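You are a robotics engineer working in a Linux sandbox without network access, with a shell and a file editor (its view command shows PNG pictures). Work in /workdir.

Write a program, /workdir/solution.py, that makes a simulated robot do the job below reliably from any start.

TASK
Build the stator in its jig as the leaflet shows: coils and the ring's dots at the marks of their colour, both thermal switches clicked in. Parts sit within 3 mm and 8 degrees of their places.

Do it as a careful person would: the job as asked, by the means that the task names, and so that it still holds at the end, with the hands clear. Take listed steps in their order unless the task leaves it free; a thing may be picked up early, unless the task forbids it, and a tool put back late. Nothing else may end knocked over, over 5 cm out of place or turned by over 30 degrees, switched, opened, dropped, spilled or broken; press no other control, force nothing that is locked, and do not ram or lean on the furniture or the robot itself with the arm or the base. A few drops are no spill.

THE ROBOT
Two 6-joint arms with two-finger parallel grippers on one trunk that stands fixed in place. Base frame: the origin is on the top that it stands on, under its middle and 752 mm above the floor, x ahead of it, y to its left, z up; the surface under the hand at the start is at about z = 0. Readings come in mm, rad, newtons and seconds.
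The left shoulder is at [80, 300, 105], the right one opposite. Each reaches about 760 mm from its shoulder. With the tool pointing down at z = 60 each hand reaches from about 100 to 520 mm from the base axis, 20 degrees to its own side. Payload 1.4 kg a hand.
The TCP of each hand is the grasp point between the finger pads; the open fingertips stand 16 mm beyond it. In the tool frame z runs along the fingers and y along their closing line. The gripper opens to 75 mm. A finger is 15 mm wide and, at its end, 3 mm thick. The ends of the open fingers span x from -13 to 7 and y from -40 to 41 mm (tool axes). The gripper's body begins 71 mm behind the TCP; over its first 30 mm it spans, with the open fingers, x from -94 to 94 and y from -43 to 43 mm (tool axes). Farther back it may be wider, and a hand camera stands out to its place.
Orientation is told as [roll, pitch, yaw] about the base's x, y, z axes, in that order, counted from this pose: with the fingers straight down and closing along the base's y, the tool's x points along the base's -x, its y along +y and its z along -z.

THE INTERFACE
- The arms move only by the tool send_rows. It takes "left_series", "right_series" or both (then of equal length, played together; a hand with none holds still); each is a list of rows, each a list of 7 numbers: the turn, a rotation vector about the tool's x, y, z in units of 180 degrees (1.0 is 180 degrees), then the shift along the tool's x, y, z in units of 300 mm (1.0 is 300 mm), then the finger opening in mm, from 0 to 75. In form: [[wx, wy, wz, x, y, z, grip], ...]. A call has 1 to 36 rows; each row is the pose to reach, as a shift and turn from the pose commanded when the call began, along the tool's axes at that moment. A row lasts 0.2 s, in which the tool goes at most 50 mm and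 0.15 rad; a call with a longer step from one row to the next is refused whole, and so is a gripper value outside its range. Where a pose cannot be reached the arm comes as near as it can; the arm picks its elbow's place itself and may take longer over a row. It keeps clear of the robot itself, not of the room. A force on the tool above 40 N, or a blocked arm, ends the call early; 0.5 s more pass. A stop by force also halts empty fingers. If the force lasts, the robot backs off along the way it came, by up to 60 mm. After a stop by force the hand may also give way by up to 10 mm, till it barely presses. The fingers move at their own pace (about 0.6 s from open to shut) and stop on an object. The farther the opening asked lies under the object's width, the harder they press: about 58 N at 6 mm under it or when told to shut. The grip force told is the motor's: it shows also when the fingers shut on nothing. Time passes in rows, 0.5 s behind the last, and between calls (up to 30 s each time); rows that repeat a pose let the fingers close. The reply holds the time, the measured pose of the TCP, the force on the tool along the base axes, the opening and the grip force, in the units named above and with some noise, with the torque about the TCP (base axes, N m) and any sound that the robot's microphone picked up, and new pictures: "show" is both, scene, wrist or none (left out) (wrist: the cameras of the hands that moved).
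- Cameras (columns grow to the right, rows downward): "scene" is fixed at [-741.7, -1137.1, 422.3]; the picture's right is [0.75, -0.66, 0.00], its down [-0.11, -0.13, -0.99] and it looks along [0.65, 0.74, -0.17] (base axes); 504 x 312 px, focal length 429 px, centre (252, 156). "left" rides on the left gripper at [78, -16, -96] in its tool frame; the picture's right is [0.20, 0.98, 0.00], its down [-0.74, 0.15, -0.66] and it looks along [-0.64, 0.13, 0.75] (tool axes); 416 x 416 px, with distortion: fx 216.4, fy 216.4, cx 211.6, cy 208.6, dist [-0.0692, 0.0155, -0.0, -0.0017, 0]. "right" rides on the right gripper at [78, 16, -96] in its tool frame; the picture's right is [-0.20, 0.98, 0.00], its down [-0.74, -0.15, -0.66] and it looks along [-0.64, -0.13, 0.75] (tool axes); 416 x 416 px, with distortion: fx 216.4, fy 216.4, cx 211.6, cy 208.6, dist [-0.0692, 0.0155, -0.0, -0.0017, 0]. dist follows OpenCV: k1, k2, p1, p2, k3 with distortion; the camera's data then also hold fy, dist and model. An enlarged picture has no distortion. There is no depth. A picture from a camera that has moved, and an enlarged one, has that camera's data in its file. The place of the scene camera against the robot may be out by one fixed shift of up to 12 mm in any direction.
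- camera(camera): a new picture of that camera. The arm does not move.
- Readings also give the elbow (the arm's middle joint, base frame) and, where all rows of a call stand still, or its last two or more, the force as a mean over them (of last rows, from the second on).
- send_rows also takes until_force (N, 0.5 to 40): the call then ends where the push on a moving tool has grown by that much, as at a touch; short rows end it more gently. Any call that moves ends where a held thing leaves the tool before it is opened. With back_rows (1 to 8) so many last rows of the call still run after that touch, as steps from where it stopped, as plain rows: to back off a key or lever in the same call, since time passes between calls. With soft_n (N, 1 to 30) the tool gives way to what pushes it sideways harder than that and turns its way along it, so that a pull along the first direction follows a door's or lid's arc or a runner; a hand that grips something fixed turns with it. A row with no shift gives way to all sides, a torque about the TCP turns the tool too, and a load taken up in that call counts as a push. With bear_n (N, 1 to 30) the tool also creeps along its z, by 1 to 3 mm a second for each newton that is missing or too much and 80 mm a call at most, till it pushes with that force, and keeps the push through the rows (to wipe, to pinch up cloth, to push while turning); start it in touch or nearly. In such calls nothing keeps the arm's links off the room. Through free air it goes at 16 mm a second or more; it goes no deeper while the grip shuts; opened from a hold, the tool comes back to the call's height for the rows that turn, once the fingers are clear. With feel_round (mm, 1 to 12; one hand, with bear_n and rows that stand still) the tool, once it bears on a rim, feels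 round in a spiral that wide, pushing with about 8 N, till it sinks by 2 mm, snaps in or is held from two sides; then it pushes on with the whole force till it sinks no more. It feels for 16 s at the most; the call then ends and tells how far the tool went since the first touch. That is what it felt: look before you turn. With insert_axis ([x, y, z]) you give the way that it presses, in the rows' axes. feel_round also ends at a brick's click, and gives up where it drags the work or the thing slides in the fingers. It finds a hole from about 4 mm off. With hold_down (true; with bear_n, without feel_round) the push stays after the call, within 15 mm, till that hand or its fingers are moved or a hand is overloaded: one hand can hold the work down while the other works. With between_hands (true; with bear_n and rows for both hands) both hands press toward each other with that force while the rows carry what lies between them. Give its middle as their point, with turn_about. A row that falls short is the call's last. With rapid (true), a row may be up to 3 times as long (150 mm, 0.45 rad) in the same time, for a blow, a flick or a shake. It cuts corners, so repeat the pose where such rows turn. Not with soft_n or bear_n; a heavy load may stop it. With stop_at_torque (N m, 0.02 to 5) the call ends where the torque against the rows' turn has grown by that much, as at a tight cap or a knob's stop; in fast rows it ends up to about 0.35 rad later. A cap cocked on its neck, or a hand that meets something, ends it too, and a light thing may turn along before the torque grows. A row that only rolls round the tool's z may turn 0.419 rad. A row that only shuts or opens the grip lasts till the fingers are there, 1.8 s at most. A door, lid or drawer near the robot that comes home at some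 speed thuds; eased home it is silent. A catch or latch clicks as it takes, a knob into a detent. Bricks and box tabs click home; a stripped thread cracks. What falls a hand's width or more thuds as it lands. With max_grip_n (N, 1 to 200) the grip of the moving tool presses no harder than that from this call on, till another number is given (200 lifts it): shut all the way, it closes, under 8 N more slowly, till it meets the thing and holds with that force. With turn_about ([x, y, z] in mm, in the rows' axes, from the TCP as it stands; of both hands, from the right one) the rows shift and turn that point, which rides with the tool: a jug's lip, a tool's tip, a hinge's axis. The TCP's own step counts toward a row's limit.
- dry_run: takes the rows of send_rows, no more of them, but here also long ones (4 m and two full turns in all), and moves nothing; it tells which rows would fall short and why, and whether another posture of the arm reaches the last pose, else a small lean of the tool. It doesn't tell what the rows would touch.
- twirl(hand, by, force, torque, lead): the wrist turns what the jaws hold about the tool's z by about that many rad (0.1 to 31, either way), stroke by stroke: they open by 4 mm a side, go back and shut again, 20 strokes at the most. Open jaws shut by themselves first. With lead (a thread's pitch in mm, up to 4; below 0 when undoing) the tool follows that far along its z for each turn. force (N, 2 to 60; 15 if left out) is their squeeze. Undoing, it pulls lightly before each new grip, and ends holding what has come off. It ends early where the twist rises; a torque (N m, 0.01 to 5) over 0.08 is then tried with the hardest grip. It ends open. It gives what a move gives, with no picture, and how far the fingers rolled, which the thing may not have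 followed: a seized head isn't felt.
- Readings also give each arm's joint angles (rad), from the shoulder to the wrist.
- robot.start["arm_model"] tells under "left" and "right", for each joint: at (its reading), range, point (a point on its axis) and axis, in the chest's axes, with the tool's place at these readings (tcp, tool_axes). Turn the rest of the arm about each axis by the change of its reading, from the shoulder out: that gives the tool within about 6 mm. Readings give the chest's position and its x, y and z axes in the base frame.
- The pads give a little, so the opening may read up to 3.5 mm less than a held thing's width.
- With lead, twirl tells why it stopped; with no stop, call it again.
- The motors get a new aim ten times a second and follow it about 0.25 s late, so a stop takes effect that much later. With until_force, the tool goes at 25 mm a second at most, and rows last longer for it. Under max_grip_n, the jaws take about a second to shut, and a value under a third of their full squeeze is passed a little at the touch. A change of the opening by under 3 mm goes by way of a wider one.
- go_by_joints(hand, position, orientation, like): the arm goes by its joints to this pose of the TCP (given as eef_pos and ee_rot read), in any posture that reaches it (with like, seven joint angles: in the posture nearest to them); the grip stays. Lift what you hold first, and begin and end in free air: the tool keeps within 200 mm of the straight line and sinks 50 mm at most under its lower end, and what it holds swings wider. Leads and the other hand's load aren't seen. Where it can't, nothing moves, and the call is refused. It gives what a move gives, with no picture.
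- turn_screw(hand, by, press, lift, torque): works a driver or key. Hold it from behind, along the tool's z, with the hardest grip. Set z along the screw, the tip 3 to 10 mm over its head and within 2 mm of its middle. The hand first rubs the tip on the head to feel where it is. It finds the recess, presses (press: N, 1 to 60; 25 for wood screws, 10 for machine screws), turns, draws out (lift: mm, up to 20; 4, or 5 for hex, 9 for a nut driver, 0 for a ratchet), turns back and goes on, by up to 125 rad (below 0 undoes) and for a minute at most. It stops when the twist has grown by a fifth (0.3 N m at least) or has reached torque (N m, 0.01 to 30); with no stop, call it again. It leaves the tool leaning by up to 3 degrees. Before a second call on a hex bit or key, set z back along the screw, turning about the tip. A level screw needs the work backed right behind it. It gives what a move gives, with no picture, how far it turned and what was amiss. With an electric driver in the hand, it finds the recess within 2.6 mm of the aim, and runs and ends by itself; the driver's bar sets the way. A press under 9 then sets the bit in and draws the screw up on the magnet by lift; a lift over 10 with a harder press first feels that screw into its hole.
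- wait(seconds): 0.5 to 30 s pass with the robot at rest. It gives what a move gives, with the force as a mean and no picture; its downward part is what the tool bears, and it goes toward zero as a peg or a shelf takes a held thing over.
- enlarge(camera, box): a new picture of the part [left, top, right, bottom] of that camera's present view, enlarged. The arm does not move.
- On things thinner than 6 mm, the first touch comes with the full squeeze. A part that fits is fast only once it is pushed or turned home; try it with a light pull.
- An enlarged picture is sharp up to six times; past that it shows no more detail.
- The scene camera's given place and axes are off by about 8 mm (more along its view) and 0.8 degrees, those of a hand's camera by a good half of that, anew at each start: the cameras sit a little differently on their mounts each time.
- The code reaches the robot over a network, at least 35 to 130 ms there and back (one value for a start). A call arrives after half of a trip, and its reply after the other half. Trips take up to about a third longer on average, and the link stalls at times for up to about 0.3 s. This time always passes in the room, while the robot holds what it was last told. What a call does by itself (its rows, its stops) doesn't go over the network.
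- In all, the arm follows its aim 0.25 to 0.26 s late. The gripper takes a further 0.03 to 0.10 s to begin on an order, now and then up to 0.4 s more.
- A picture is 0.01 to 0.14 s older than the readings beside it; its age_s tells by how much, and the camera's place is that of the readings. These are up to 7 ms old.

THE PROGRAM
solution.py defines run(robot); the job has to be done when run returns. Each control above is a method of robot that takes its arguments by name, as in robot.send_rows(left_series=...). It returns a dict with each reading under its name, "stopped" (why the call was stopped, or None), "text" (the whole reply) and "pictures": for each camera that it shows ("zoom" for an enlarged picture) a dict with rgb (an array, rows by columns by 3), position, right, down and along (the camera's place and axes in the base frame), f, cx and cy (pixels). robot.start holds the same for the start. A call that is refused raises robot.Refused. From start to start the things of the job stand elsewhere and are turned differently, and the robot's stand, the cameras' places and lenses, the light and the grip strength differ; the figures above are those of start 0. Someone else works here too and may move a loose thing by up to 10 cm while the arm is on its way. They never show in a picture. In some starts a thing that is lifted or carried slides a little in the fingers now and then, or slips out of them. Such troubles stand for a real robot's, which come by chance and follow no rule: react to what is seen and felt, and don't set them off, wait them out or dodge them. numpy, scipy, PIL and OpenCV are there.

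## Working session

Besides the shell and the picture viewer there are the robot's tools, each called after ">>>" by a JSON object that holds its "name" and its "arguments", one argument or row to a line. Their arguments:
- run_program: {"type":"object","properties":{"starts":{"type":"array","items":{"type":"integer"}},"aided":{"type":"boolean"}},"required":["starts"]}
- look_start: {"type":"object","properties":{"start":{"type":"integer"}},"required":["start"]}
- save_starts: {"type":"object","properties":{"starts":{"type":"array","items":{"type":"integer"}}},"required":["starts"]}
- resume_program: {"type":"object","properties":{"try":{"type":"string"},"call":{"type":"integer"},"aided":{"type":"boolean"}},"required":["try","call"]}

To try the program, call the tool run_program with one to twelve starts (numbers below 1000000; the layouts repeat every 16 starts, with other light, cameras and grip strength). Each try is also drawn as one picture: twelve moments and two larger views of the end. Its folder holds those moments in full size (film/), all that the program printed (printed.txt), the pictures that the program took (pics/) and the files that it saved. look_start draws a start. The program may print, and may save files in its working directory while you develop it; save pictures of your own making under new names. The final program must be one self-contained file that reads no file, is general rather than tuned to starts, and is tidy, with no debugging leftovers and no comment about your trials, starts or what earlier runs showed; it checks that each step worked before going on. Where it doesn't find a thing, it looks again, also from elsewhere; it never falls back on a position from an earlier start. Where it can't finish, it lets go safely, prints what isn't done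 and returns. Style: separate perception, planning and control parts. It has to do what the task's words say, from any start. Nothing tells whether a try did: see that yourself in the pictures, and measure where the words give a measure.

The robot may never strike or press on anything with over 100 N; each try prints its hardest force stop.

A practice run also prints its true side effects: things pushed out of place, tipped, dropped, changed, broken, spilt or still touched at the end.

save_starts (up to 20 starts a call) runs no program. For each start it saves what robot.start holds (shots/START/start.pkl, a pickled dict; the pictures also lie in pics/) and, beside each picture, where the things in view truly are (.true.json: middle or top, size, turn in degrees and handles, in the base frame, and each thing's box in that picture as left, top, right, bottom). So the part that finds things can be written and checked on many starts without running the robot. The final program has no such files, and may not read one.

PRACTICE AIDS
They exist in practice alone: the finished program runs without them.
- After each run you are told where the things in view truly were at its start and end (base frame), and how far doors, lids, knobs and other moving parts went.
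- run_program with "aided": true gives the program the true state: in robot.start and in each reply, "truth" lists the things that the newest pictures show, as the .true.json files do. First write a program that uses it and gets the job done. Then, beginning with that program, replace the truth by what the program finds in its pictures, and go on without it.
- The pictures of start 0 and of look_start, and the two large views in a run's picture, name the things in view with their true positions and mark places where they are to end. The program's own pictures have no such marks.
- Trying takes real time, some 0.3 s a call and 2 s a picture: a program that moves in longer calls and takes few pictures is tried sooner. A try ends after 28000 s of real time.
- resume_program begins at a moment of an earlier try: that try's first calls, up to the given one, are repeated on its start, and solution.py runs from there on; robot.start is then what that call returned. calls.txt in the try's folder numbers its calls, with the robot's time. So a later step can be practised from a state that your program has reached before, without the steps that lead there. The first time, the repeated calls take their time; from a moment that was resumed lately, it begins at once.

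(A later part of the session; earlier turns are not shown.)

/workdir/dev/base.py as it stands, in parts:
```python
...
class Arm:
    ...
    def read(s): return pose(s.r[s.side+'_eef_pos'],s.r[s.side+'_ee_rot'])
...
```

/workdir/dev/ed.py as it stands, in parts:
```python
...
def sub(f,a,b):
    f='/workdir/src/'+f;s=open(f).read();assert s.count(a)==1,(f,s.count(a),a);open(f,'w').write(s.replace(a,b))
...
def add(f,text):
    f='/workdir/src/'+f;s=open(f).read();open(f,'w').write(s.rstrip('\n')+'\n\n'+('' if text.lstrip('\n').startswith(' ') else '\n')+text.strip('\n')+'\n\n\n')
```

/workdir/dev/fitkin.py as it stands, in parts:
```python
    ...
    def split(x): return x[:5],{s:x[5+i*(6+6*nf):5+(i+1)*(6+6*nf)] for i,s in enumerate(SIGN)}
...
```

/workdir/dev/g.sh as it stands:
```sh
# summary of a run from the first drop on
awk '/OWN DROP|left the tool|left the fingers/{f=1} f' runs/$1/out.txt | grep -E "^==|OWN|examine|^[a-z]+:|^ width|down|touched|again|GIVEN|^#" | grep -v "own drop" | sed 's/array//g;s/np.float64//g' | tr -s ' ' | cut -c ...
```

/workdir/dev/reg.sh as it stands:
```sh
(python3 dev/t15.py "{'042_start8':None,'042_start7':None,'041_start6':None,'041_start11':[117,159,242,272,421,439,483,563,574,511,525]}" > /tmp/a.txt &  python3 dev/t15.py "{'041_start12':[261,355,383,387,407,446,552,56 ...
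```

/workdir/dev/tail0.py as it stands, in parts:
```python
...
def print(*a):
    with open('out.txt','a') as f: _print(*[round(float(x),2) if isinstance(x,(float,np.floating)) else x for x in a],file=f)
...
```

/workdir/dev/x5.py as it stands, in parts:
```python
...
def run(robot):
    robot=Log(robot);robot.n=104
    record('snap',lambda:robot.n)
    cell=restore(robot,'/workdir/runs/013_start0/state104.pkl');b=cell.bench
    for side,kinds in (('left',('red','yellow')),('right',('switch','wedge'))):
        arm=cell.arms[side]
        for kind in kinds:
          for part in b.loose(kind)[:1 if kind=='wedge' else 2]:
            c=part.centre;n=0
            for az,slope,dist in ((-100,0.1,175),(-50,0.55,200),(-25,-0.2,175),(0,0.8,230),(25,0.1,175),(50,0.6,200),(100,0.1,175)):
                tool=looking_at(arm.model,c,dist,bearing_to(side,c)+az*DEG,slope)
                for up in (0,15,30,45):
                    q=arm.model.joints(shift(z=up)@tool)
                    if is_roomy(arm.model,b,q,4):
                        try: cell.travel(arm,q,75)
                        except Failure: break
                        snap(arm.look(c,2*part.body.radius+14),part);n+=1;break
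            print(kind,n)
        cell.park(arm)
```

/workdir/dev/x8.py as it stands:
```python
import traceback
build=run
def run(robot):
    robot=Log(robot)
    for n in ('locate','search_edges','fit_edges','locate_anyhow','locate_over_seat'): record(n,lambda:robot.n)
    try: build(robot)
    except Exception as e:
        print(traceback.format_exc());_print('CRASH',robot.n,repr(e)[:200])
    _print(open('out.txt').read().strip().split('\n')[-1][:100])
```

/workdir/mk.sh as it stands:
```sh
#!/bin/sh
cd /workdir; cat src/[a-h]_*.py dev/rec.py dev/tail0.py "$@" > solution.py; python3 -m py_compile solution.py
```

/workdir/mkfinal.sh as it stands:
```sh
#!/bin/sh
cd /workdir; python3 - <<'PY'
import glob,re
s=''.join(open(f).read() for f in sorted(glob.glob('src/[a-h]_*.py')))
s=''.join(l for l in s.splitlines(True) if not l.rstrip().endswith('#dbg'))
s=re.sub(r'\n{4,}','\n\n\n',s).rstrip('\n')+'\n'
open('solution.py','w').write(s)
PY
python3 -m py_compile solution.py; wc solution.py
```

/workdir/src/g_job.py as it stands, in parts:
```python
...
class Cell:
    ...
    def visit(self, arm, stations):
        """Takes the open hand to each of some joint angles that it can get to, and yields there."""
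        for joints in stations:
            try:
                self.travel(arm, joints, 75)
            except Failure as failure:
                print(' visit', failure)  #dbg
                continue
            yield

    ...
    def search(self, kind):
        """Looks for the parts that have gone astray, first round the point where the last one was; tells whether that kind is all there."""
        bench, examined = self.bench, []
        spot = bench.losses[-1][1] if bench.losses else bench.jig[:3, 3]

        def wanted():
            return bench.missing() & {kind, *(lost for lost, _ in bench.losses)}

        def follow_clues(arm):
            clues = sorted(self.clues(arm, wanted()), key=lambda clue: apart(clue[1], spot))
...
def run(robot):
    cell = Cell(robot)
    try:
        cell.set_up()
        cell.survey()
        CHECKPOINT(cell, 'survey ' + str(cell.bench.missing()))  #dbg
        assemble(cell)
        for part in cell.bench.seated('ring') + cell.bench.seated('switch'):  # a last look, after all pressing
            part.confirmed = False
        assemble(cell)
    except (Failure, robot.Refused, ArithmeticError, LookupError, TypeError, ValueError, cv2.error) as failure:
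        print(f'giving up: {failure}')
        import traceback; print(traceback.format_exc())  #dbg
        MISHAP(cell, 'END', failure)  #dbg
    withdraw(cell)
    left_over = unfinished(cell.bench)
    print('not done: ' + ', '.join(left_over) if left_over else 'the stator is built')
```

```bash
cd /workdir/dev && cat > do.py <<'EOF'
from ed import *
sub('g_job.py', "except (Failure, robot.Refused, ArithmeticError, LookupError, TypeError, ValueError, cv2.error) as failure:", "except Exception as failure:  # whatever went wrong, the hands are still cleared")
sub('g_job.py', """            except Failure as failure:
                print(f'withdrawing: {failure}')""", """            except Exception as failure:
                print(f'withdrawing: {failure}')""")
sub('g_job.py', """            except Failure as failure:
                print(' visit', failure)  #dbg
                continue""", """            except Failure:
                print(' visit', sys.exception())  #dbg
                continue""")
sub('g_job.py', """first round the point where the last one was; tells whether that kind is all there.""", """first round where the last one was; tells whether a kind is complete.""")
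EOF
python3 do.py && cat > lint.py <<'EOF'
import ast,re,builtins,collections
s=open('/workdir/solution.py').read();t=ast.parse(s)
words=collections.Counter(re.findall(r'[A-Za-z_]\w*',s))
defined=set(dir(builtins))
for n in ast.walk(t):
    if isinstance(n,(ast.FunctionDef,ast.ClassDef)):
        defined.add(n.name)
        if words[n.name]<2 and not n.name.startswith('__') and n.name!='run': print('unused def',n.name)
    if isinstance(n,ast.Name) and isinstance(n.ctx,ast.Store):
        defined.add(n.id)
        if words[n.id]<2: print('unused name',n.id)
    if isinstance(n,ast.arg): defined.add(n.arg)
    if isinstance(n,ast.ExceptHandler) and n.name: defined.add(n.name)
    if isinstance(n,ast.alias):
        nm=(n.asname or n.name).split('.')[0];defined.add(nm)
        if words[nm]<2: print('unused import',nm)
    if isinstance(n,ast.Attribute) and isinstance(n.ctx,ast.Store):
        if not any(isinstance(m,ast.Attribute) and m.attr==n.attr and isinstance(m.ctx,ast.Load) for m in ast.walk(t)): print('attr never read',n.attr)
for n in ast.walk(t):
    if isinstance(n,ast.Name) and n.id not in defined: print('undefined',n.id,n.lineno)
    if isinstance(n,ast.FunctionDef):
        st={m.id for m in ast.walk(n) if isinstance(m,ast.Name) and isinstance(m.ctx,ast.Store)}|{a.arg for a in n.args.args}
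        ld={m.id for m in ast.walk(n) if isinstance(m,ast.Name) and isinstance(m.ctx,ast.Load)}
        for x in st-ld-{'_','self'}: print('unused local',n.name,x)
for i,l in enumerate(s.split('\n'),1):
    if len(l)>140: print('long',i,len(l))
    if 'print(' in l: print(i,l.strip())
EOF
cd .. && ./mkfinal.sh && python3 dev/lint.py; cd /workdir; time sh dev/reg.sh
```

```text
  2384  15779 126724 solution.py
long 697 141
long 803 142
long 1072 145
long 1520 141
long 1861 147
2352 print(f'{kind}: {failure}')
2368 print(f'withdrawing: {failure}')
2381 print(f'giving up: {failure}')
2384 print('not done: ' + ', '.join(left_over) if left_over else 'the stator is built')
042_start8 579 switch 0.49 -> 0.80 (([441.2, -73.8,   3.5]), ([ 0., -1.,  0.]), 9) 3s
042_start8 585 switch 0.55 -> 0.79 (([440.9, -73.7,   3.6]), ([ 0., -1.,  0.]), 9) 3s
042_start8 591 switch 0.07 -> 0.81 (([441.7, -73.8,   3. ]), ([-0., -1.,  0.]), 9) 3s
042_start7 253 coil 0.85 -> 0.92 (([231.6, 350.3,  30.9]), ([-0.,  0.,  1.]), 9) 4s
041_start6 512 switch 0.82 -> 0.93 (([ 129.1, -234.9,   12.3]), ([-0., -0.,  1.]), 9) 2s
041_start6 518 switch 0.81 -> 0.95 (([ 128.9, -235.2,   11.6]), ([-0., -0.,  1.]), 9) 2s
041_start11 117 yoke 0.69 -> 0.79 (([381.5, 192.3,  13.8]), ([-0., -0.,  1.]), 9) 4s
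041_start11 159 coil 0.73 -> 0.83 (([278.4,  97.2,  40.9]), ([-0., -0.,  1.]), (1.3)) 6s
041_start11 242 coil 0.58 -> 0.79 (([375. , 249.2,  12.4]), ([0.48, 0.88, 0.  ]), 9) 4s
041_start11 272 coil 0.64 -> 0.76 (([375. , 249. ,  12.6]), ([0.48, 0.88, 0.  ]), 9) 4s
041_start11 421 wedge 0.17 -> 0.92 (([ 458.2, -287.7,   15.3]), ([-1.  , -0.  , -0.07]), (0.1)) 2s
041_start11 439 wedge 0.00 -> 0.00 (([ 557.6, -137.2,   17.9]), ([-1., -0.,  0.]), 9) 6s
041_start11 483 wedge 0.14 -> 0.91 (([ 458. , -287.7,   15.1]), ([-1.  , -0.  , -0.07]), (-0.0)) 3s
041_start11 511 wedge 0.26 -> 0.00 (([-89.3, 522.9,  31.3]), ([ 0., -0.,  1.]), 9) 3s
041_start11 525 wedge 0.30 -> 0.30 (([-67.6, 264.9,   9.8]), ([-1.,  0.,  0.]), 9) 4s
041_start11 563 wedge 0.16 -> 0.97 (([ 410.8, -268.9,   33.7]), ([-0., -0.,  1.]), (-7.0)) 1s
041_start11 574 wedge 0.68 -> 0.00 (([ 415.8, -217.5,    2.3]), ([ 0., -1.,  0.]), (-1.1)) 3s
041_start12 261 coil 0.76 -> 0.76 (([321.8, 230.7,  15. ]), ([-0.91, -0.4 ,  0.  ]), 9) 4s
041_start12 355 wedge 0.47 -> 0.68 (([344.9, -43.8,  56.2]), ([-0.94,  0.02, -0.34]), (-0.4)) 8s
041_start12 379 wedge 0.06 -> 1.00 (([ 407.1, -228.8,   31.1]), ([-0.,  0.,  1.]), (-6.7)) 2s
041_start12 383 wedge 0.52 -> 1.01 (([ 407. , -264.8,   33.4]), ([-0., -0.,  1.]), (-6.7)) 2s
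041_start12 387 wedge 0.00 -> 0.00 (([306. , -81. ,  27.8]), ([ 0., -0.,  1.]), (-3.9)) 4s
041_start12 407 wedge 0.42 -> 1.04 (([ 406.9, -265. ,   32.5]), ([-0.,  0.,  1.]), (-7.1)) 2s
041_start12 446 wedge 0.36 -> 0.00 (([-98.5,  97.3,  -4.9]), ([-0., -1., -0.]), 9) 4s
041_start12 552 wedge 0.46 -> 0.77 (([345.2, -43.5,  54.9]), ([0.94, 0.03, 0.35]), (-0.5)) 5s
041_start12 560 wedge 0.56 -> 1.00 (([ 407.5, -229.2,   33.3]), ([-0., -0.,  1.]), (-6.8)) 3s
041_start12 617 wedge 0.27 -> 0.16 (([-66.8,  56.1,  12.6]), ([ 0.67, -0.74,  0.08]), 9) 5s
041_start12 637 wedge 0.07 -> 0.73 (([ 407.3, -408.7,   32.5]), ([ 0., -0.,  1.]), (-7.4)) 5s
real	1m0.306s
user	1m42.684s
sys	0m1.261s
```

```bash
cd /workdir && ./mk.sh dev/x8.py && rm -rf src_047 && cp -r src src_047
```

```text
(no output)
```

>>> {"name": "run_program", "arguments": {
  "starts": [200,201,202,203,204,205,206,207,208,209,210,211]
}}

```text
start 200: the program ran to its end; ended at 1267 s after 581 calls; force stops 0; side effects: none; picture: runs/047_start200/film.png
truly, at the start (base frame, mm): stator yoke middle [410.0, 110.0, 14.0], turned 170.0 degrees; red coil middle [206.0, 61.0, 32.0], turned 36.0 degrees; slot wedge middle [400.0, -230.0, 33.0], turned 0.0 degrees; yellow coil middle [357.0, 308.0, 32.0], turned 134.0 degrees; slot wedge middle [400.0, -266.0, 33.0], turned 0.0 degrees; blue coil middle [280.0, 258.0, 32.0], turned 103.0 degrees; slot wedge middle [400.0, -302.0, 33.0], turned 0.0 degrees; red coil middle [457.0, 259.0, 32.0], turned -47.0 degrees; slot wedge middle [400.0, -338.0, 33.0], turned 0.0 degrees; yellow coil middle [196.0, 122.0, 32.0], turned 130.0 degrees; slot wedge middle [400.0, -374.0, 33.0], turned 0.0 degrees; blue coil middle [378.0, 409.0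, 32.0], turned 164.0 degrees; slot wedge middle [400.0, -410.0, 33.0], turned 0.0 degrees; link ring middle [219.0, -222.0, 12.0], turned 159.0 degrees; thermal switch middle [315.0, -253.0, 12.0], turned -142.0 degrees; thermal switch middle [211.0, -316.0, 12.0], turned -41.0 degrees
truly, at the end (base frame, mm): stator yoke middle [330.0, -60.0, 31.0], turned 150.0 degrees; red coil middle [206.0, 61.0, 32.0], turned 36.0 degrees; slot wedge middle [347.0, -32.0, 37.0], turned 60.0 degrees; slot wedge middle [314.0, -32.0, 37.0], turned 120.0 degrees; blue coil middle [302.0, -76.0, 40.0], turned -149.0 degrees; slot wedge middle [347.0, -88.0, 37.0], turned -60.0 degrees; red coil middle [331.0, -93.0, 40.0], turned -91.0 degrees; yellow coil middle [302.0, -43.0, 40.0], turned 151.0 degrees; slot wedge middle [298.0, -60.0, 37.0], turned 1.0 degrees; link ring middle [331.0, -59.0, 72.0], turned -91.0 degrees; thermal switch middle [303.0, -58.0, 88.0], turned -91.0 degrees; thermal switch middle [359.0, -60.0, 88.0], turned 90.0 degrees
the stator is built

start 201: the program ran to its end; ended at 543 s after 268 calls; force stops 0; side effects: none; picture: runs/047_start201/film.png
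truly, at the start (base frame, mm): stator yoke middle [388.0, 147.0, 14.0], turned 74.0 degrees; red coil middle [187.0, -7.0, 32.0], turned 101.0 degrees; slot wedge middle [400.0, -230.0, 33.0], turned 0.0 degrees; yellow coil middle [470.0, 337.0, 32.0], turned 160.0 degrees; slot wedge middle [400.0, -266.0, 33.0], turned 0.0 degrees; blue coil middle [267.0, 129.0, 32.0], turned -10.0 degrees; slot wedge middle [400.0, -302.0, 33.0], turned 0.0 degrees; red coil middle [301.0, 266.0, 32.0], turned 99.0 degrees; slot wedge middle [400.0, -338.0, 33.0], turned 0.0 degrees; yellow coil middle [188.0, 174.0, 32.0], turned 172.0 degrees; slot wedge middle [400.0, -374.0, 33.0], turned 0.0 degrees; blue coil middle [304.0, 326.0, 32.0], turned 118.0 degrees; slot wedge middle [400.0, -410.0, 33.0], turned 0.0 degrees; link ring middle [179.0, -270.0, 12.0], turned 17.0 degrees; thermal switch middle [292.0, -428.0, 12.0], turned 34.0 degrees; thermal switch middle [257.0, -486.0, 12.0], turned 142.0 degrees
truly, at the end (base frame, mm): stator yoke middle [330.0, -59.0, 31.0], turned 30.0 degrees; red coil middle [330.0, -92.0, 40.0], turned -90.0 degrees; slot wedge middle [400.0, -230.0, 33.0], turned 0.0 degrees; yellow coil middle [303.0, -44.0, 40.0], turned 150.0 degrees; slot wedge middle [400.0, -266.0, 33.0], turned 0.0 degrees; blue coil middle [267.0, 129.0, 32.0], turned -10.0 degrees; slot wedge middle [400.0, -302.0, 33.0], turned 0.0 degrees; red coil middle [330.0, -28.0, 40.0], turned 90.0 degrees; slot wedge middle [400.0, -338.0, 33.0], turned 0.0 degrees; yellow coil middle [235.0, 163.0, 13.0], turned 168.0 degrees; slot wedge middle [400.0, -374.0, 33.0], turned 0.0 degrees; blue coil middle [304.0, 326.0, 32.0], turned 118.0 degrees; slot wedge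 middle [400.0, -410.0, 33.0], turned 0.0 degrees; link ring middle [179.0, -270.0, 12.0], turned 17.0 degrees; thermal switch middle [292.0, -428.0, 12.0], turned 34.0 degrees; thermal switch middle [257.0, -486.0, 12.0], turned 142.0 degrees
102 yoke it is not where it was [('l', array([355., 172.,  65.]))]
169 red stopped in row 10 (right hand): the held thing left the tool; the commanded pose is now th [('r', array([230., -38., 154.]))]
247 yellow it has left the fingers [('l', array([198., 174.,  97.]))]
254 yellow there is no way to carry it [('l', array([230., 164., 129.]))]
261 yellow there is no way to carry it [('l', array([233., 161., 129.]))]
268 yellow there is no way to carry it [('l', array([229., 163., 129.]))]
268 END dev abort [('l', array([229., 163., 129.]))]
CRASH 268 SystemError('dev abort')
SystemError: dev abort

start 202: the program ran to its end; ended at 1239 s after 569 calls; force stops 0; side effects: none; picture: runs/047_start202/film.png
truly, at the start (base frame, mm): stator yoke middle [501.0, 339.0, 14.0], turned 88.0 degrees; red coil middle [282.0, 189.0, 32.0], turned -13.0 degrees; slot wedge middle [400.0, -130.0, 33.0], turned 0.0 degrees; yellow coil middle [504.0, 443.0, 32.0], turned -62.0 degrees; slot wedge middle [400.0, -166.0, 33.0], turned 0.0 degrees; slot wedge middle [400.0, -202.0, 33.0], turned 0.0 degrees; red coil middle [374.0, 340.0, 32.0], turned 16.0 degrees; slot wedge middle [400.0, -238.0, 33.0], turned 0.0 degrees; yellow coil middle [299.0, 266.0, 32.0], turned -123.0 degrees; slot wedge middle [400.0, -274.0, 33.0], turned 0.0 degrees; blue coil middle [140.0, 362.0, 32.0], turned -62.0 degrees; slot wedge middle [400.0, -310.0, 33.0], turned 0.0 degrees; link ring middle [165.0, -123.0, 12.0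], turned 131.0 degrees; thermal switch middle [307.0, -240.0, 12.0], turned -33.0 degrees; thermal switch middle [268.0, -316.0, 12.0], turned -130.0 degrees; leaflet middle [573.0, 6.0, 133.0], turned -89.0 degrees
truly, at the end (base frame, mm): stator yoke middle [330.0, 40.0, 31.0], turned 30.0 degrees; red coil middle [331.0, 73.0, 40.0], turned 90.0 degrees; slot wedge middle [315.0, 68.0, 37.0], turned 120.0 degrees; yellow coil middle [358.0, 24.0, 40.0], turned -30.0 degrees; blue coil middle [302.0, 24.0, 40.0], turned -150.0 degrees; red coil middle [330.0, 8.0, 40.0], turned -89.0 degrees; slot wedge middle [299.0, 40.0, 37.0], turned 0.0 degrees; yellow coil middle [302.0, 56.0, 40.0], turned 150.0 degrees; blue coil middle [358.0, 57.0, 40.0], turned 30.0 degrees; link ring middle [330.0, 40.0, 72.0], turned -90.0 degrees; thermal switch middle [302.0, 40.0, 88.0], turned 90.0 degrees
the stator is built

start 203: the program ran to its end; ended at 1208 s after 538 calls; force stops 0; side effects: none; picture: runs/047_start203/film.png
truly, at the start (base frame, mm): stator yoke middle [376.0, 212.0, 14.0], turned -83.0 degrees; red coil middle [189.0, 121.0, 32.0], turned 141.0 degrees; slot wedge middle [400.0, -130.0, 33.0], turned 0.0 degrees; yellow coil middle [320.0, 500.0, 32.0], turned -64.0 degrees; slot wedge middle [400.0, -166.0, 33.0], turned 0.0 degrees; blue coil middle [307.0, 349.0, 32.0], turned -109.0 degrees; slot wedge middle [400.0, -202.0, 33.0], turned 0.0 degrees; red coil middle [523.0, 320.0, 32.0], turned 153.0 degrees; slot wedge middle [400.0, -238.0, 33.0], turned 0.0 degrees; yellow coil middle [212.0, 190.0, 32.0], turned -101.0 degrees; slot wedge middle [400.0, -274.0, 33.0], turned 0.0 degrees; slot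 wedge middle [400.0, -310.0, 33.0], turned 0.0 degrees; link ring middle [155.0, -101.0, 12.0], turned -36.0 degrees; thermal switch middle [463.0, -275.0, 12.0], turned -3.0 degrees; thermal switch middle [240.0, -367.0, 12.0], turned -138.0 degrees; wire spool middle [700.0, -420.0, 50.0], turned -82.0 degrees
truly, at the end (base frame, mm): stator yoke middle [330.0, 40.0, 31.0], turned -150.0 degrees; slot wedge middle [298.0, 40.0, 37.0], turned 0.0 degrees; yellow coil middle [302.0, 56.0, 40.0], turned 150.0 degrees; slot wedge middle [315.0, 67.0, 37.0], turned 120.0 degrees; blue coil middle [302.0, 24.0, 40.0], turned -150.0 degrees; red coil middle [330.0, 73.0, 40.0], turned 90.0 degrees; slot wedge middle [314.0, 12.0, 37.0], turned 60.0 degrees; blue coil middle [358.0, 57.0, 40.0], turned 30.0 degrees; link ring middle [331.0, 40.0, 72.0], turned 90.0 degrees; thermal switch middle [303.0, 40.0, 88.0], turned 90.0 degrees
the stator is built

start 204: the program ran to its end; ended at 1354 s after 603 calls; force stops 0; side effects: none; picture: runs/047_start204/film.png
truly, at the start (base frame, mm): stator yoke middle [503.0, 281.0, 14.0], turned 167.0 degrees; red coil middle [277.0, 164.0, 32.0], turned 117.0 degrees; slot wedge middle [400.0, -230.0, 33.0], turned 0.0 degrees; yellow coil middle [425.0, 388.0, 32.0], turned -65.0 degrees; slot wedge middle [400.0, -266.0, 33.0], turned 0.0 degrees; blue coil middle [156.0, 180.0, 32.0], turned -15.0 degrees; slot wedge middle [400.0, -302.0, 33.0], turned 0.0 degrees; red coil middle [459.0, 117.0, 32.0], turned -3.0 degrees; slot wedge middle [400.0, -338.0, 33.0], turned 0.0 degrees; yellow coil middle [341.0, 242.0, 32.0], turned 157.0 degrees; slot wedge middle [400.0, -374.0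, 33.0], turned 0.0 degrees; blue coil middle [303.0, 368.0, 32.0], turned 146.0 degrees; slot wedge middle [400.0, -410.0, 33.0], turned 0.0 degrees; link ring middle [230.0, -190.0, 12.0], turned 69.0 degrees; thermal switch middle [140.0, -262.0, 12.0], turned 124.0 degrees; thermal switch middle [270.0, -318.0, 12.0], turned 63.0 degrees
truly, at the end (base frame, mm): stator yoke middle [330.0, -60.0, 31.0], turned 90.0 degrees; red coil middle [329.0, -28.0, 40.0], turned 90.0 degrees; slot wedge middle [314.0, -33.0, 37.0], turned 120.0 degrees; yellow coil middle [358.0, -77.0, 40.0], turned -30.0 degrees; blue coil middle [302.0, -77.0, 40.0], turned -149.0 degrees; slot wedge middle [346.0, -34.0, 37.0], turned 60.0 degrees; red coil middle [330.0, -92.0, 40.0], turned -90.0 degrees; yellow coil middle [302.0, -44.0, 40.0], turned 150.0 degrees; slot wedge middle [298.0, -60.0, 37.0], turned 0.0 degrees; blue coil middle [358.0, -44.0, 40.0], turned 30.0 degrees; link ring middle [331.0, -61.0, 72.0], turned 90.0 degrees; thermal switch middle [359.0, -61.0, 88.0], turned 91.0 degrees; thermal switch middle [303.0, -61.0, 88.0], turned 89.0 degrees; leaflet middle [568.0, -144.0, 133.0], turned -93.0 degrees
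158 red it has left the fingers [('l', array([459., 116.,  91.]))]
467 wedge it has left the fingers [('r', array([ 401., -408.,   96.]))]
the stator is built

start 205: the program ran to its end; ended at 1254 s after 569 calls; force stops 0; side effects: none; picture: runs/047_start205/film.png
truly, at the start (base frame, mm): stator yoke middle [370.0, 185.0, 14.0], turned -173.0 degrees; slot wedge middle [400.0, -130.0, 33.0], turned 0.0 degrees; yellow coil middle [264.0, 388.0, 32.0], turned 107.0 degrees; slot wedge middle [400.0, -166.0, 33.0], turned 0.0 degrees; blue coil middle [302.0, 302.0, 32.0], turned -11.0 degrees; slot wedge middle [400.0, -202.0, 33.0], turned 0.0 degrees; red coil middle [368.0, 293.0, 32.0], turned 92.0 degrees; slot wedge middle [400.0, -238.0, 33.0], turned 0.0 degrees; yellow coil middle [77.0, 141.0, 32.0], turned -177.0 degrees; slot wedge middle [400.0, -274.0, 33.0], turned 0.0 degrees; blue coil middle [272.0, 488.0, 32.0], turned -42.0 degrees; slot wedge middle [400.0, -310.0, 33.0], turned 0.0 degrees; link ring middle [174.0, -105.0, 12.0], turned -134.0 degrees; thermal switch middle [485.0, -347.0, 12.0], turned -77.0 degrees; leaflet middle [612.0, 57.0, 133.0], turned -77.0 degrees; wire spool middle [700.0, -420.0, 50.0], turned -82.0 degrees
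truly, at the end (base frame, mm): stator yoke middle [330.0, 41.0, 31.0], turned 150.0 degrees; slot wedge middle [313.0, 13.0, 37.0], turned 60.0 degrees; yellow coil middle [358.0, 25.0, 40.0], turned -31.0 degrees; blue coil middle [358.0, 57.0, 40.0], turned 30.0 degrees; slot wedge middle [298.0, 41.0, 37.0], turned 180.0 degrees; red coil middle [330.0, 8.0, 40.0], turned -90.0 degrees; slot wedge middle [361.0, 41.0, 37.0], turned -1.0 degrees; blue coil middle [301.0, 25.0, 40.0], turned -150.0 degrees; slot wedge middle [346.0, 13.0, 37.0], turned -61.0 degrees; link ring middle [330.0, 42.0, 72.0], turned -89.0 degrees; thermal switch middle [358.0, 42.0, 88.0], turned -90.0 degrees
the stator is built

start 206: the program ran to its end; ended at 1774 s after 797 calls; force stops 0; side effects: none; picture: runs/047_start206/film.png
truly, at the start (base frame, mm): stator yoke middle [341.0, -19.0, 14.0], turned -39.0 degrees; red coil middle [306.0, -192.0, 32.0], turned 160.0 degrees; slot wedge middle [587.0, -233.0, 33.0], turned 45.0 degrees; yellow coil middle [189.0, 120.0, 32.0], turned -3.0 degrees; slot wedge middle [612.0, -259.0, 33.0], turned 45.0 degrees; blue coil middle [148.0, -121.0, 32.0], turned -46.0 degrees; slot wedge middle [638.0, -284.0, 33.0], turned 45.0 degrees; red coil middle [313.0, 148.0, 32.0], turned 155.0 degrees; slot wedge middle [663.0, -310.0, 33.0], turned 45.0 degrees; yellow coil middle [271.0, -132.0, 32.0], turned 117.0 degrees; slot wedge middle [689.0, -335.0, 33.0], turned 45.0 degrees; blue coil middle [58.0, -137.0, 32.0], turned 22.0 degrees; slot wedge middle [714.0, -361.0, 33.0], turned 45.0 degrees; link ring middle [425.0, -351.0, 12.0], turned -83.0 degrees; thermal switch middle [475.0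, -440.0, 12.0], turned -148.0 degrees; thermal switch middle [389.0, -488.0, 12.0], turned 26.0 degrees
truly, at the end (base frame, mm): stator yoke middle [417.0, -162.0, 31.0], turned -45.0 degrees; red coil middle [440.0, -185.0, 40.0], turned -45.0 degrees; yellow coil middle [385.0, -171.0, 40.0], turned -165.0 degrees; slot wedge middle [612.0, -259.0, 33.0], turned 45.0 degrees; blue coil middle [409.0, -193.0, 40.0], turned -105.0 degrees; slot wedge middle [638.0, -284.0, 33.0], turned 45.0 degrees; red coil middle [393.0, -140.0, 40.0], turned 134.0 degrees; slot wedge middle [663.0, -310.0, 33.0], turned 45.0 degrees; slot wedge middle [689.0, -335.0, 33.0], turned 45.0 degrees; slot wedge middle [714.0, -361.0, 33.0], turned 45.0 degrees; link ring middle [425.0, -351.0, 12.0], turned -83.0 degrees; thermal switch middle [475.0, -440.0, 12.0], turned -148.0 degrees; thermal switch middle [389.0, -488.0, 12.0], turned 26.0 degrees
134 yoke it is not where it was [('r', array([325., -57.,  65.]))]
149 yoke it has left the fingers [('r', array([340.,   6.,  74.]))]
491 wedge it is nowhere to be seen [('l', array([ 105., -152.,  131.]))]
652 wedge it is nowhere to be seen [('r', array([  71., -163.,  123.]))]
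797 wedge it is nowhere to be seen [('l', array([ 105., -150.,  130.]))]
797 END dev abort [('l', array([ 105., -150.,  130.]))]
CRASH 797 SystemError('dev abort')
SystemError: dev abort

start 207: the program ran to its end; ended at 1186 s after 530 calls; force stops 0; side effects: none; picture: runs/047_start207/film.png
truly, at the start (base frame, mm): stator yoke middle [347.0, 201.0, 14.0], turned -81.0 degrees; red coil middle [235.0, 98.0, 32.0], turned -162.0 degrees; slot wedge middle [400.0, -130.0, 33.0], turned 0.0 degrees; yellow coil middle [293.0, 407.0, 32.0], turned 9.0 degrees; slot wedge middle [400.0, -166.0, 33.0], turned 0.0 degrees; blue coil middle [286.0, 334.0, 32.0], turned 134.0 degrees; slot wedge middle [400.0, -202.0, 33.0], turned 0.0 degrees; red coil middle [406.0, 382.0, 32.0], turned -14.0 degrees; slot wedge middle [400.0, -238.0, 33.0], turned 0.0 degrees; slot wedge middle [400.0, -274.0, 33.0], turned 0.0 degrees; blue coil middle [168.0, 373.0, 32.0], turned -163.0 degrees; slot wedge middle [400.0, -310.0, 33.0], turned 0.0 degrees; link ring middle [190.0, -75.0, 12.0], turned -9.0 degrees; thermal switch middle [298.0, -119.0, 12.0], turned -16.0 degrees; wire spool middle [700.0, -420.0, 50.0], turned -82.0 degrees; leaflet middle [621.0, -16.0, 133.0], turned -105.0 degrees
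truly, at the end (base frame, mm): stator yoke middle [330.0, 40.0, 31.0], turned -150.0 degrees; red coil middle [330.0, 72.0, 40.0], turned 90.0 degrees; slot wedge middle [298.0, 40.0, 37.0], turned 0.0 degrees; yellow coil middle [358.0, 23.0, 40.0], turned -30.0 degrees; slot wedge middle [314.0, 67.0, 37.0], turned 119.0 degrees; blue coil middle [358.0, 56.0, 40.0], turned 30.0 degrees; red coil middle [329.0, 8.0, 40.0], turned -89.0 degrees; yellow coil middle [301.0, 56.0, 40.0], turned 150.0 degrees; blue coil middle [301.0, 24.0, 40.0], turned -150.0 degrees; link ring middle [330.0, 39.0, 72.0], turned 89.0 degrees; thermal switch middle [302.0, 40.0, 88.0], turned 88.0 degrees
the stator is built

start 208: the program ran to its end; ended at 1213 s after 538 calls; force stops 0; side effects: none; picture: runs/047_start208/film.png
truly, at the start (base frame, mm): stator yoke middle [411.0, 198.0, 14.0], turned -94.0 degrees; red coil middle [177.0, 90.0, 32.0], turned 35.0 degrees; slot wedge middle [400.0, -130.0, 33.0], turned 0.0 degrees; yellow coil middle [402.0, 425.0, 32.0], turned 76.0 degrees; slot wedge middle [400.0, -166.0, 33.0], turned 0.0 degrees; blue coil middle [204.0, 248.0, 32.0], turned 138.0 degrees; slot wedge middle [400.0, -202.0, 33.0], turned 0.0 degrees; red coil middle [397.0, 333.0, 32.0], turned -31.0 degrees; slot wedge middle [400.0, -238.0, 33.0], turned 0.0 degrees; yellow coil middle [280.0, 263.0, 32.0], turned -1.0 degrees; slot wedge middle [400.0, -274.0, 33.0], turned 0.0 degrees; blue coil middle [330.0, 326.0, 32.0], turned 78.0 degrees; slot wedge middle [400.0, -310.0, 33.0], turned 0.0 degrees; link ring middle [188.0, -112.0, 12.0], turned -120.0 degrees; thermal switch middle [288.0, -163.0, 12.0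], turned -88.0 degrees; thermal switch middle [293.0, -284.0, 12.0], turned 45.0 degrees
truly, at the end (base frame, mm): stator yoke middle [330.0, 40.0, 31.0], turned -150.0 degrees; red coil middle [329.0, 73.0, 40.0], turned 89.0 degrees; slot wedge middle [298.0, 41.0, 37.0], turned 0.0 degrees; yellow coil middle [358.0, 23.0, 40.0], turned -30.0 degrees; slot wedge middle [345.0, 68.0, 37.0], turned 60.0 degrees; red coil middle [330.0, 8.0, 40.0], turned -91.0 degrees; slot wedge middle [361.0, 39.0, 37.0], turned -1.0 degrees; yellow coil middle [302.0, 56.0, 40.0], turned 150.0 degrees; slot wedge middle [314.0, 67.0, 37.0], turned 120.0 degrees; link ring middle [329.0, 40.0, 72.0], turned -90.0 degrees; thermal switch middle [301.0, 40.0, 88.0], turned -89.0 degrees; thermal switch middle [357.0, 40.0, 88.0], turned 89.0 degrees
the stator is built

start 209: the program ran to its end; ended at 1282 s after 570 calls; force stops 0; side effects: none; picture: runs/047_start209/film.png
truly, at the start (base frame, mm): stator yoke middle [359.0, 100.0, 14.0], turned -94.0 degrees; red coil middle [187.0, 61.0, 32.0], turned -174.0 degrees; slot wedge middle [350.0, -230.0, 33.0], turned 0.0 degrees; yellow coil middle [392.0, 276.0, 32.0], turned 98.0 degrees; slot wedge middle [350.0, -266.0, 33.0], turned 0.0 degrees; blue coil middle [45.0, 168.0, 32.0], turned 168.0 degrees; slot wedge middle [350.0, -302.0, 33.0], turned 0.0 degrees; red coil middle [314.0, 274.0, 32.0], turned -132.0 degrees; slot wedge middle [350.0, -338.0, 33.0], turned 0.0 degrees; yellow coil middle [132.0, 60.0, 32.0], turned -36.0 degrees; slot wedge middle [350.0, -374.0, 33.0], turned 0.0 degrees; blue coil middle [173.0, 317.0, 32.0], turned 104.0 degrees; slot wedge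 middle [350.0, -410.0, 33.0], turned 0.0 degrees; link ring middle [224.0, -257.0, 12.0], turned 13.0 degrees; thermal switch middle [257.0, -335.0, 12.0], turned 112.0 degrees; leaflet middle [577.0, -100.0, 133.0], turned -98.0 degrees
truly, at the end (base frame, mm): stator yoke middle [280.0, -60.0, 31.0], turned -150.0 degrees; red coil middle [280.0, -92.0, 40.0], turned -90.0 degrees; slot wedge middle [312.0, -61.0, 37.0], turned -1.0 degrees; yellow coil middle [308.0, -76.0, 40.0], turned -30.0 degrees; slot wedge middle [295.0, -33.0, 37.0], turned 60.0 degrees; blue coil middle [252.0, -76.0, 40.0], turned -149.0 degrees; slot wedge middle [264.0, -33.0, 37.0], turned 120.0 degrees; red coil middle [279.0, -27.0, 40.0], turned 90.0 degrees; slot wedge middle [296.0, -87.0, 37.0], turned -60.0 degrees; yellow coil middle [252.0, -43.0, 40.0], turned 151.0 degrees; slot wedge middle [249.0, -60.0, 37.0], turned 180.0 degrees; blue coil middle [308.0, -43.0, 40.0], turned 30.0 degrees; slot wedge middle [265.0, -87.0, 37.0], turned 60.0 degrees; link ring middle [280.0, -59.0, 72.0], turned 90.0 degrees; thermal switch middle [252.0, -59.0, 88.0], turned -89.0 degrees; thermal switch middle [308.0, -59.0, 88.0], turned -91.0 degrees
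the stator is built

start 210: the program ran to its end; ended at 1328 s after 583 calls; force stops 0; side effects: none; picture: runs/047_start210/film.png
truly, at the start (base frame, mm): stator yoke middle [359.0, 229.0, 14.0], turned -79.0 degrees; red coil middle [255.0, 208.0, 32.0], turned 8.0 degrees; slot wedge middle [400.0, -130.0, 33.0], turned 0.0 degrees; yellow coil middle [248.0, 318.0, 32.0], turned -178.0 degrees; slot wedge middle [400.0, -166.0, 33.0], turned 0.0 degrees; blue coil middle [201.0, 322.0, 32.0], turned -9.0 degrees; slot wedge middle [400.0, -202.0, 33.0], turned 0.0 degrees; red coil middle [394.0, 364.0, 32.0], turned 56.0 degrees; slot wedge middle [400.0, -238.0, 33.0], turned 0.0 degrees; yellow coil middle [200.0, 107.0, 32.0], turned 175.0 degrees; slot wedge middle [400.0, -274.0, 33.0], turned 0.0 degrees; blue coil middle [306.0, 401.0, 32.0], turned -104.0 degrees; slot wedge middle [400.0, -310.0, 33.0], turned 0.0 degrees; thermal switch middle [482.0, -233.0, 12.0], turned -89.0 degrees; leaflet middle [578.0, 103.0, 133.0], turned -102.0 degrees; wire spool middle [700.0, -420.0, 50.0], turned -82.0 degrees
truly, at the end (base frame, mm): stator yoke middle [330.0, 40.0, 31.0], turned -150.0 degrees; red coil middle [329.0, 73.0, 40.0], turned 90.0 degrees; slot wedge middle [345.0, 68.0, 37.0], turned 60.0 degrees; slot wedge middle [298.0, 40.0, 37.0], turned 0.0 degrees; slot wedge middle [313.0, 13.0, 37.0], turned 59.0 degrees; yellow coil middle [302.0, 57.0, 40.0], turned 150.0 degrees; slot wedge middle [314.0, 68.0, 37.0], turned 120.0 degrees; blue coil middle [302.0, 24.0, 40.0], turned -151.0 degrees; link ring middle [329.0, 41.0, 72.0], turned -91.0 degrees; thermal switch middle [301.0, 42.0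, 88.0], turned -91.0 degrees; leaflet middle [578.0, 103.0, 133.0], turned -102.0 degrees
106 yoke stopped in row 9 (left hand): the held thing left the tool; the commanded pose is now the  [('l', array([330., 151., 136.]))]
the stator is built

start 211: the program ran to its end; ended at 622 s after 297 calls; force stops 0; side effects: none; picture: runs/047_start211/film.png
truly, at the start (base frame, mm): stator yoke middle [411.0, 163.0, 14.0], turned -95.0 degrees; red coil middle [299.0, 171.0, 32.0], turned -113.0 degrees; slot wedge middle [400.0, -180.0, 33.0], turned 0.0 degrees; yellow coil middle [279.0, 304.0, 32.0], turned -120.0 degrees; slot wedge middle [400.0, -216.0, 33.0], turned 0.0 degrees; blue coil middle [156.0, 277.0, 32.0], turned 70.0 degrees; slot wedge middle [400.0, -252.0, 33.0], turned 0.0 degrees; red coil middle [449.0, 271.0, 32.0], turned -143.0 degrees; slot wedge middle [400.0, -288.0, 33.0], turned 0.0 degrees; yellow coil middle [224.0, 144.0, 32.0], turned -157.0 degrees; slot wedge middle [400.0, -324.0, 33.0], turned 0.0 degrees; blue coil middle [352.0, 298.0, 32.0], turned 170.0 degrees; slot wedge middle [400.0, -360.0, 33.0], turned 0.0 degrees; link ring middle [198.0, -117.0, 12.0], turned -121.0 degrees; thermal switch middle [279.0, -296.0, 12.0], turned -35.0 degrees; leaflet middle [623.0, -54.0, 133.0], turned -95.0 degrees
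truly, at the end (base frame, mm): stator yoke middle [329.0, -10.0, 31.0], turned -150.0 degrees; red coil middle [329.0, -42.0, 40.0], turned -90.0 degrees; slot wedge middle [400.0, -180.0, 33.0], turned 0.0 degrees; yellow coil middle [301.0, 6.0, 40.0], turned 150.0 degrees; slot wedge middle [400.0, -216.0, 33.0], turned 0.0 degrees; blue coil middle [187.0, 217.0, 13.0], turned -1.0 degrees; slot wedge middle [400.0, -252.0, 33.0], turned 0.0 degrees; slot wedge middle [400.0, -288.0, 33.0], turned 0.0 degrees; slot wedge middle [400.0, -324.0, 33.0], turned 0.0 degrees; blue coil middle [302.0, -26.0, 40.0], turned -150.0 degrees; slot wedge middle [400.0, -360.0, 33.0], turned 0.0 degrees; link ring middle [198.0, -117.0, 12.0], turned -121.0 degrees; thermal switch middle [314.0, -165.0, 12.0], turned 7.0 degrees; thermal switch middle [279.0, -296.0, 12.0], turned -35.0 degrees
279 blue stopped in row 23 (left hand): the held thing left the tool; the commanded pose is now the [('l', array([220., 213., 146.]))]
285 blue there is no way to carry it [('l', array([187., 210., 130.]))]
291 blue there is no way to carry it [('l', array([183., 211., 129.]))]
297 blue there is no way to carry it [('l', array([183., 212., 130.]))]
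297 END dev abort [('l', array([183., 212., 130.]))]
CRASH 297 SystemError('dev abort')
SystemError: dev abort
```

```bash
cd /workdir && sed -n 1,130p runs/047_start200/out.txt | sed 's/array//g;s/np.float64//g' | tr -s ' ' | cut -c1-160
```

```text
jig [318.94 -58.48 8. ] 90.6 lrllllllllllrrrrrrrrrr [519.14 -54.56 0. ]
rack [ 386.77 -299.91 15. ] [ 390.61 -280.53 0.25] 1 0.73
ring [ 203.77 -220.52 14. ] [ 209.12 -220.01 -0.24] 160 0.78
switch [ 203.69 -315.62 12. ] [ 202.47 -313.94 -0.58] 139 0.66
switch [ 310.05 -250.76 12. ] [ 305.74 -250.37 -0.05] 38 0.85
rack [ 390.61 -280.53 15. ] [ 390.13 -317.48 0.07] 1 0.89
red [428.78 230.68 30. ] [437.65 265.44 -0.54] -48 0.8
red [196.65 90.82 30. ] [185.61 121.3 -0.71] 130 0.73
yellow [172.94 89.5 69.06] [185.64 121.4 -0.21] 131 0.64
blue [287.94 307.45 30. ] [266.81 258.57 0.01] 107 0.09
yellow [346.21 308.52 30. ] [344.84 304.98 -0.1 ] 134 0.81
blue [277.58 251.42 30. ] [266.2 253.95 -0.14] 104 0.7
yoke [405.04 114.73 15. ] [397.05 110.4 -0.28] 51 0.78
blue [372.95 420.56 30. ] [366.98 407.45 -0.21] 164 0.76
yellow [158.39 130.17 38.37] [192.05 90.52 0.01] -49 0.22
yellow [192.05 90.52 38.37] [191.62 59.32 0.12] 39 0.45
yellow [169.24 86.11 69.82] [187. 121.37 -0.2 ] 132 0.34
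yellow [187. 121.37 69.82] [186.88 119.29 0.06] 130 0.73
yellow [369.99 356.63 30. ] [343.65 304.4 -0.24] 133 0.03
# 137 survey {'yellow'} 34 217
== yoke left 0.56 True 0 [397.06 110.41 13.72] [ 0. 0. -1.] 11 137
 inspect 0.75 [ 0.14 0.11 -0.38 -0.01 0.02 0.08]
 inspect 0.77 [ 0.88 2.09 -0.15 -0.02 0. 0.24]
 inspect 0.77 [-0.24 -0.62 0.13 -0.02 -0. -0.01]
 at grip [-0.35 -0.91 -0.6 0.11 -0.09 0.11]
 slips 203.5 0.96 0.96 [0. 0. 0.] 
 fit 0.96 [-0.26 0.02 -0.21 0.08 -0.08 0.11]
 hold [-0.61 0.02 -0.81 0.08 -0.17 0.11] width 10.9
 world 1.0 [-0.88 -0.89 1.59 -0.04 0.14 0.3 ]
 offset True [-1.33 -1.76 56.77] [-0.54 0.72 0. ] [-1.0, 0.4, -5.8]
 slips 144.9 0.89 0.89 [0. 0. 0.] 
 fit 0.94 [-0.03 0.02 -0.01 -0.04 -0.02 0.03]
 hold [-0.64 0.03 -0.82 0.04 -0.19 0.13] width 10.9
 world 1.0 [-0.95 -0.17 1.23 0.06 0.04 0.11]
 offset True [-6.99 -0.61 10.24] [-0.43 2.9 0.23] [1.5, -1.3, -5.8]
 world 1.0 [-0.24 -1.24 1.08 0.02 0.09 0.28]
 offset True [-5.71 -0.72 14.7 ] [-0.44 3.12 0.07] [-2.0, 2.4, -7.3]
 offset False [-3.36 -0.99 11. ] [-0.34 2.82 0.33] [0.3, -0.2, -5.5]
 world 1.0 [-1.15 -0.19 0.98 0.12 0.09 0.18]
 offset True [-2.64 -1.84 10.61] [-0.38 2.84 0.4 ] [0.3, -0.2, -5.5]
 offset False [-2. 0.3 6.33] [0.2 2.36 0.27] [-1.6, 2.2, -4.1]
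 offset False [2.77 0.75 0.95] [ 0.17 1.19 -0.08] [-0.7, -2.8, -3.3]
 offset False [ 0.37 -0.56 0.26] [-0.31 0.51 0.22] [-0.9, 0.8, -4.3]
 offset False [ 0.37 -0.56 0.26] [-0.31 0.51 0.22] [-0.9, 0.8, -4.3]
 offset False [ 0.37 -0.56 0.26] [-0.31 0.51 0.22] [-0.9, 0.8, -4.3]
 world 1.0 [ 0.71 -0.51 -0.1 0.01 -0.01 0.19]
 seated 0.94 [-0.15 -0.47 -0.27 0.18 -0.1 0.24] [0.81 0.91]
# 167 done yoke 37 283
== red left 1.12 True 0 [182.85 124.53 30.79] [-0.17 0. -0.98] 12 167
 inspect 0.64 [ 0.39 -1.94 0.35 0.02 0.02 0.59]
 inspect 0.64 [-0.23 0.12 -0.18 0.07 0.02 -0.07]
 inspect 0.66 [ 0.63 0.36 -0.12 -0.01 -0. 0.07]
 at grip [-0.5 0.93 -0.15 -0.1 -0.11 -0.02]
 slips 122.0 0.53 0.53 [0. 0. 0.] 
 fit 0.71 [-0.14 0.26 -0.15 -0.18 -0. 0.06]
 hold [-0.64 0.25 -0.3 -0.18 -0.11 0.06] width 11.5
 world 1.0 [-0.04 -0.57 0.23 -0.06 0.08 0.13]
 guide 0.88 [-0.29 -0.54 -0.37 0. -0. 0.23]
 offset True [-0.05 -0.99 59.7 ] [ 0.28 -0.46 -0.39] [-1.2, 0.5, -2.1]
 slips 115.4 0.48 0.48 [0. 0. 0.] 
 fit 0.64 [ 0.05 -0.09 0.04 -0.09 0.01 0.04]
 hold [-0.59 0.16 -0.27 -0.27 -0.1 0.1 ] width 11.4
 world 1.0 [-0.18 -0.3 0.15 0.01 0.01 0.08]
 guide 0.79 [ 0.05 0.02 -0.29 -0. -0. 0.02]
 offset True [-1.96 -0.58 30.34] [-1.88 -0.22 -0.13] [1.8, -1.5, -0.9]
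 offset False [-0.46 0.44 24.23] [-1.53 -0.53 -0.08] [-1.2, 2.5, -1.2]
 offset False [-0.46 0.44 24.23] [-1.53 -0.53 -0.08] [-1.2, 2.5, -1.2]
 offset False [-0.04 1.18 8.71] [ 0.31 -0.26 0.05] [0.3, 0.3, -2.4]
 offset False [-0.04 1.18 8.71] [ 0.31 -0.26 0.05] [0.3, 0.3, -2.4]
 offset False [ 0.21 1.42 -0.26] [ 0.2 -0.09 -0.02] [0.0, 0.8, 1.8]
 offset False [ 0.21 1.42 -0.26] [ 0.2 -0.09 -0.02] [0.0, 0.8, 1.8]
 offset False [ 0.21 1.42 -0.26] [ 0.2 -0.09 -0.02] [0.0, 0.8, 1.8]
 world 1.0 [ 0.26 -0.29 -0.43 0.04 0. 0.08]
 seated 0.3 [-0.13 0.07 -0.1 -0.34 -0.38 -0.01] [0.26 0.64]
 world 1.0 [-0.09 -0.48 0.2 0. -0.01 0.07]
 seated 0.46 [ 0.44 0.22 -0.65 -0.13 0.01 0.51] [0.3 0.69]
# 194 done red 40 332
== red left 1.83 True 0 [440.44 262.33 30.96] [-0.34 0. -0.94] 12 194
 inspect 0.88 [ 2.83 -1.49 0.12 -0.03 0.03 1.64]
 inspect 0.89 [-0.39 -0.53 -0.18 0.01 0.01 -0. ]
 inspect 0.85 [0.65 1.22 0. 0.06 0.02 0.06]
 at grip [-0.05 -0.08 1.09 0.27 0.13 0.23]
 slips 96.9 0.75 0.75 [0. 0. 0.] 
 fit 0.81 [-0.03 -0.04 -0.16 0.35 -0.01 -0.11]
 hold [-0.08 -0.04 0.93 0.35 0.12 -0.11] width 11.2
 world 1.0 [-0.21 -0.26 0.23 -0.14 0.02 0.18]
 guide 0.88 [ 0.01 -0.2 -0.36 0. -0. -0.11]
 offset True [-1.58 0.46 65.16] [-0.28 0.56 -0.04] [-2.0, 2.0, -3.4]
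 slips 96.9 0.69 0.69 [0. 0. 0.] 
 fit 0.82 [ 0.06 0.06 -0.1 0.11 -0.01 -0.06]
 hold [-0.02 0.02 0.83 0.46 0.1 -0.17] width 11.2
 world 1.0 [-0.42 -0.28 0.09 -0.07 -0. 0.09]
 guide 0.87 [ 0.08 0.14 -0.23 0. -0. 0.04]
 offset True [-1.97 -0.76 28.27] [-1.97 0.52 -0.02] [1.9, -2.3, -1.3]
 offset False [-1.05 -1.54 24.4 ] [-2.14 0.34 -0.14] [2.1, -1.9, 0.8]
 offset False [-1.05 -1.54 24.4 ] [-2.14 0.34 -0.14] [2.1, -1.9, 0.8]
 offset False [-0.15 0.07 11.7 ] [-0.29 0.02 -0.09] [-0.2, 0.9, -2.4]
 offset False [-0.15 0.07 11.7 ] [-0.29 0.02 -0.09] [-0.2, 0.9, -2.4]
 offset False [-1.02 -1.62 -0.35] [-0.4 0.37 -0.2 ] [0.7, 0.3, 3.1]
 offset False [-1.02 -1.62 -0.35] [-0.4 0.37 -0.2 ] [0.7, 0.3, 3.1]
 offset False [-1.02 -1.62 -0.35] [-0.4 0.37 -0.2 ] [0.7, 0.3, 3.1]
 world 0.94 [-0.22 -0.06 -0.02 -0.09 0. 0.19]
 seated 0.87 [-0.75 0.03 -0.5 -0.09 0.37 -0.17] [0.73 0.75]
# 218 done red 41 370
 examine yellow [307.47 -20.24 80.7 ] 0.72 (([318.04, -25.64, 40.33]), ([ 0.01, -0.01, 1. ]), (91.09917653933482)) 224
== yellow right 1.1 True 0 [318.04 -25.64 40.33] [-0.01 -0.01 -1. ] 12 224
 inspect 0.81 [ 0.76 -0.27 -0.32 0. -0. -0.19]
 inspect 0.67 [ 1.29 -0.62 -0.49 0.06 0.17 -0.07]
 inspect 0.64 [-0.28 0.31 -0.18 0.02 0.08 -0.08]
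 at grip [-0.09 0.42 1.23 -0.18 0.1 -0.06]
 slips 47.9 0.62 0.62 [0. 0. 0.] 
 fit 0.84 [ 0.61 -0. -0.13 -0.43 0.03 0.11]
 hold [ 0.53 0.01 1.1 -0.43 0.12 0.11] width 11.2
 world 0.98 [ 0.83 -0.21 -0.3 0.04 -0.04 0.12]
 guide 0.77 [-0.12 0.05 -0.09 0. 0. -0.06]
 offset True [ 1.41 -0.15 66.3 ] [0.32 0.06 0.1 ] [-0.6, 0.0, -1.8]
 slips 90.9 0.52 0.52 [0. 0. 0.] 
 fit 0.74 [ 0.11 -0.05 -0.12 -0.09 0.01 0.07]
 hold [ 0.64 -0.05 0.98 -0.51 0.14 0.18] width 11.2
 world 1.0 [ 0.06 -0.92 -0.21 0.06 0.03 0.01]
 guide 0.81 [-0.04 0.07 -0.13 0. -0. -0.05]
 offset True [ 0.29 -2.13 32.06] [-1.97 -0.07 0.09] [0.1, 0.6, -1.0]
 world 1.0 [ 0.03 -1.08 -0.05 0.03 0.03 0.04]
 guide 0.71 [-0.03 -0.05 -0.1 0. -0. 0.05]
 offset True [-0.93 -0.37 30.12] [-1.79 -0.21 0.06] [0.2, 0.1, -1.7]
 offset False [ 0.23 1.54 26.38] [-1.49 -0.5 0.14] [-0.4, 0.1, -0.4]
 world 1.0 [ 0.56 -0.5 -0.14 0.08 0.02 0.14]
 guide 0.7 [ 0.01 0.06 -0.16 0. -0. -0.01]
 offset True [-0.22 0.74 26.67] [-1.57 -0.42 0.08] [-0.4, 0.1, -0.4]
 offset False [ 0.12 0.84 19.54] [-0.97 -0.85 -0.15] [0.5, 0.6, -0.7]
```

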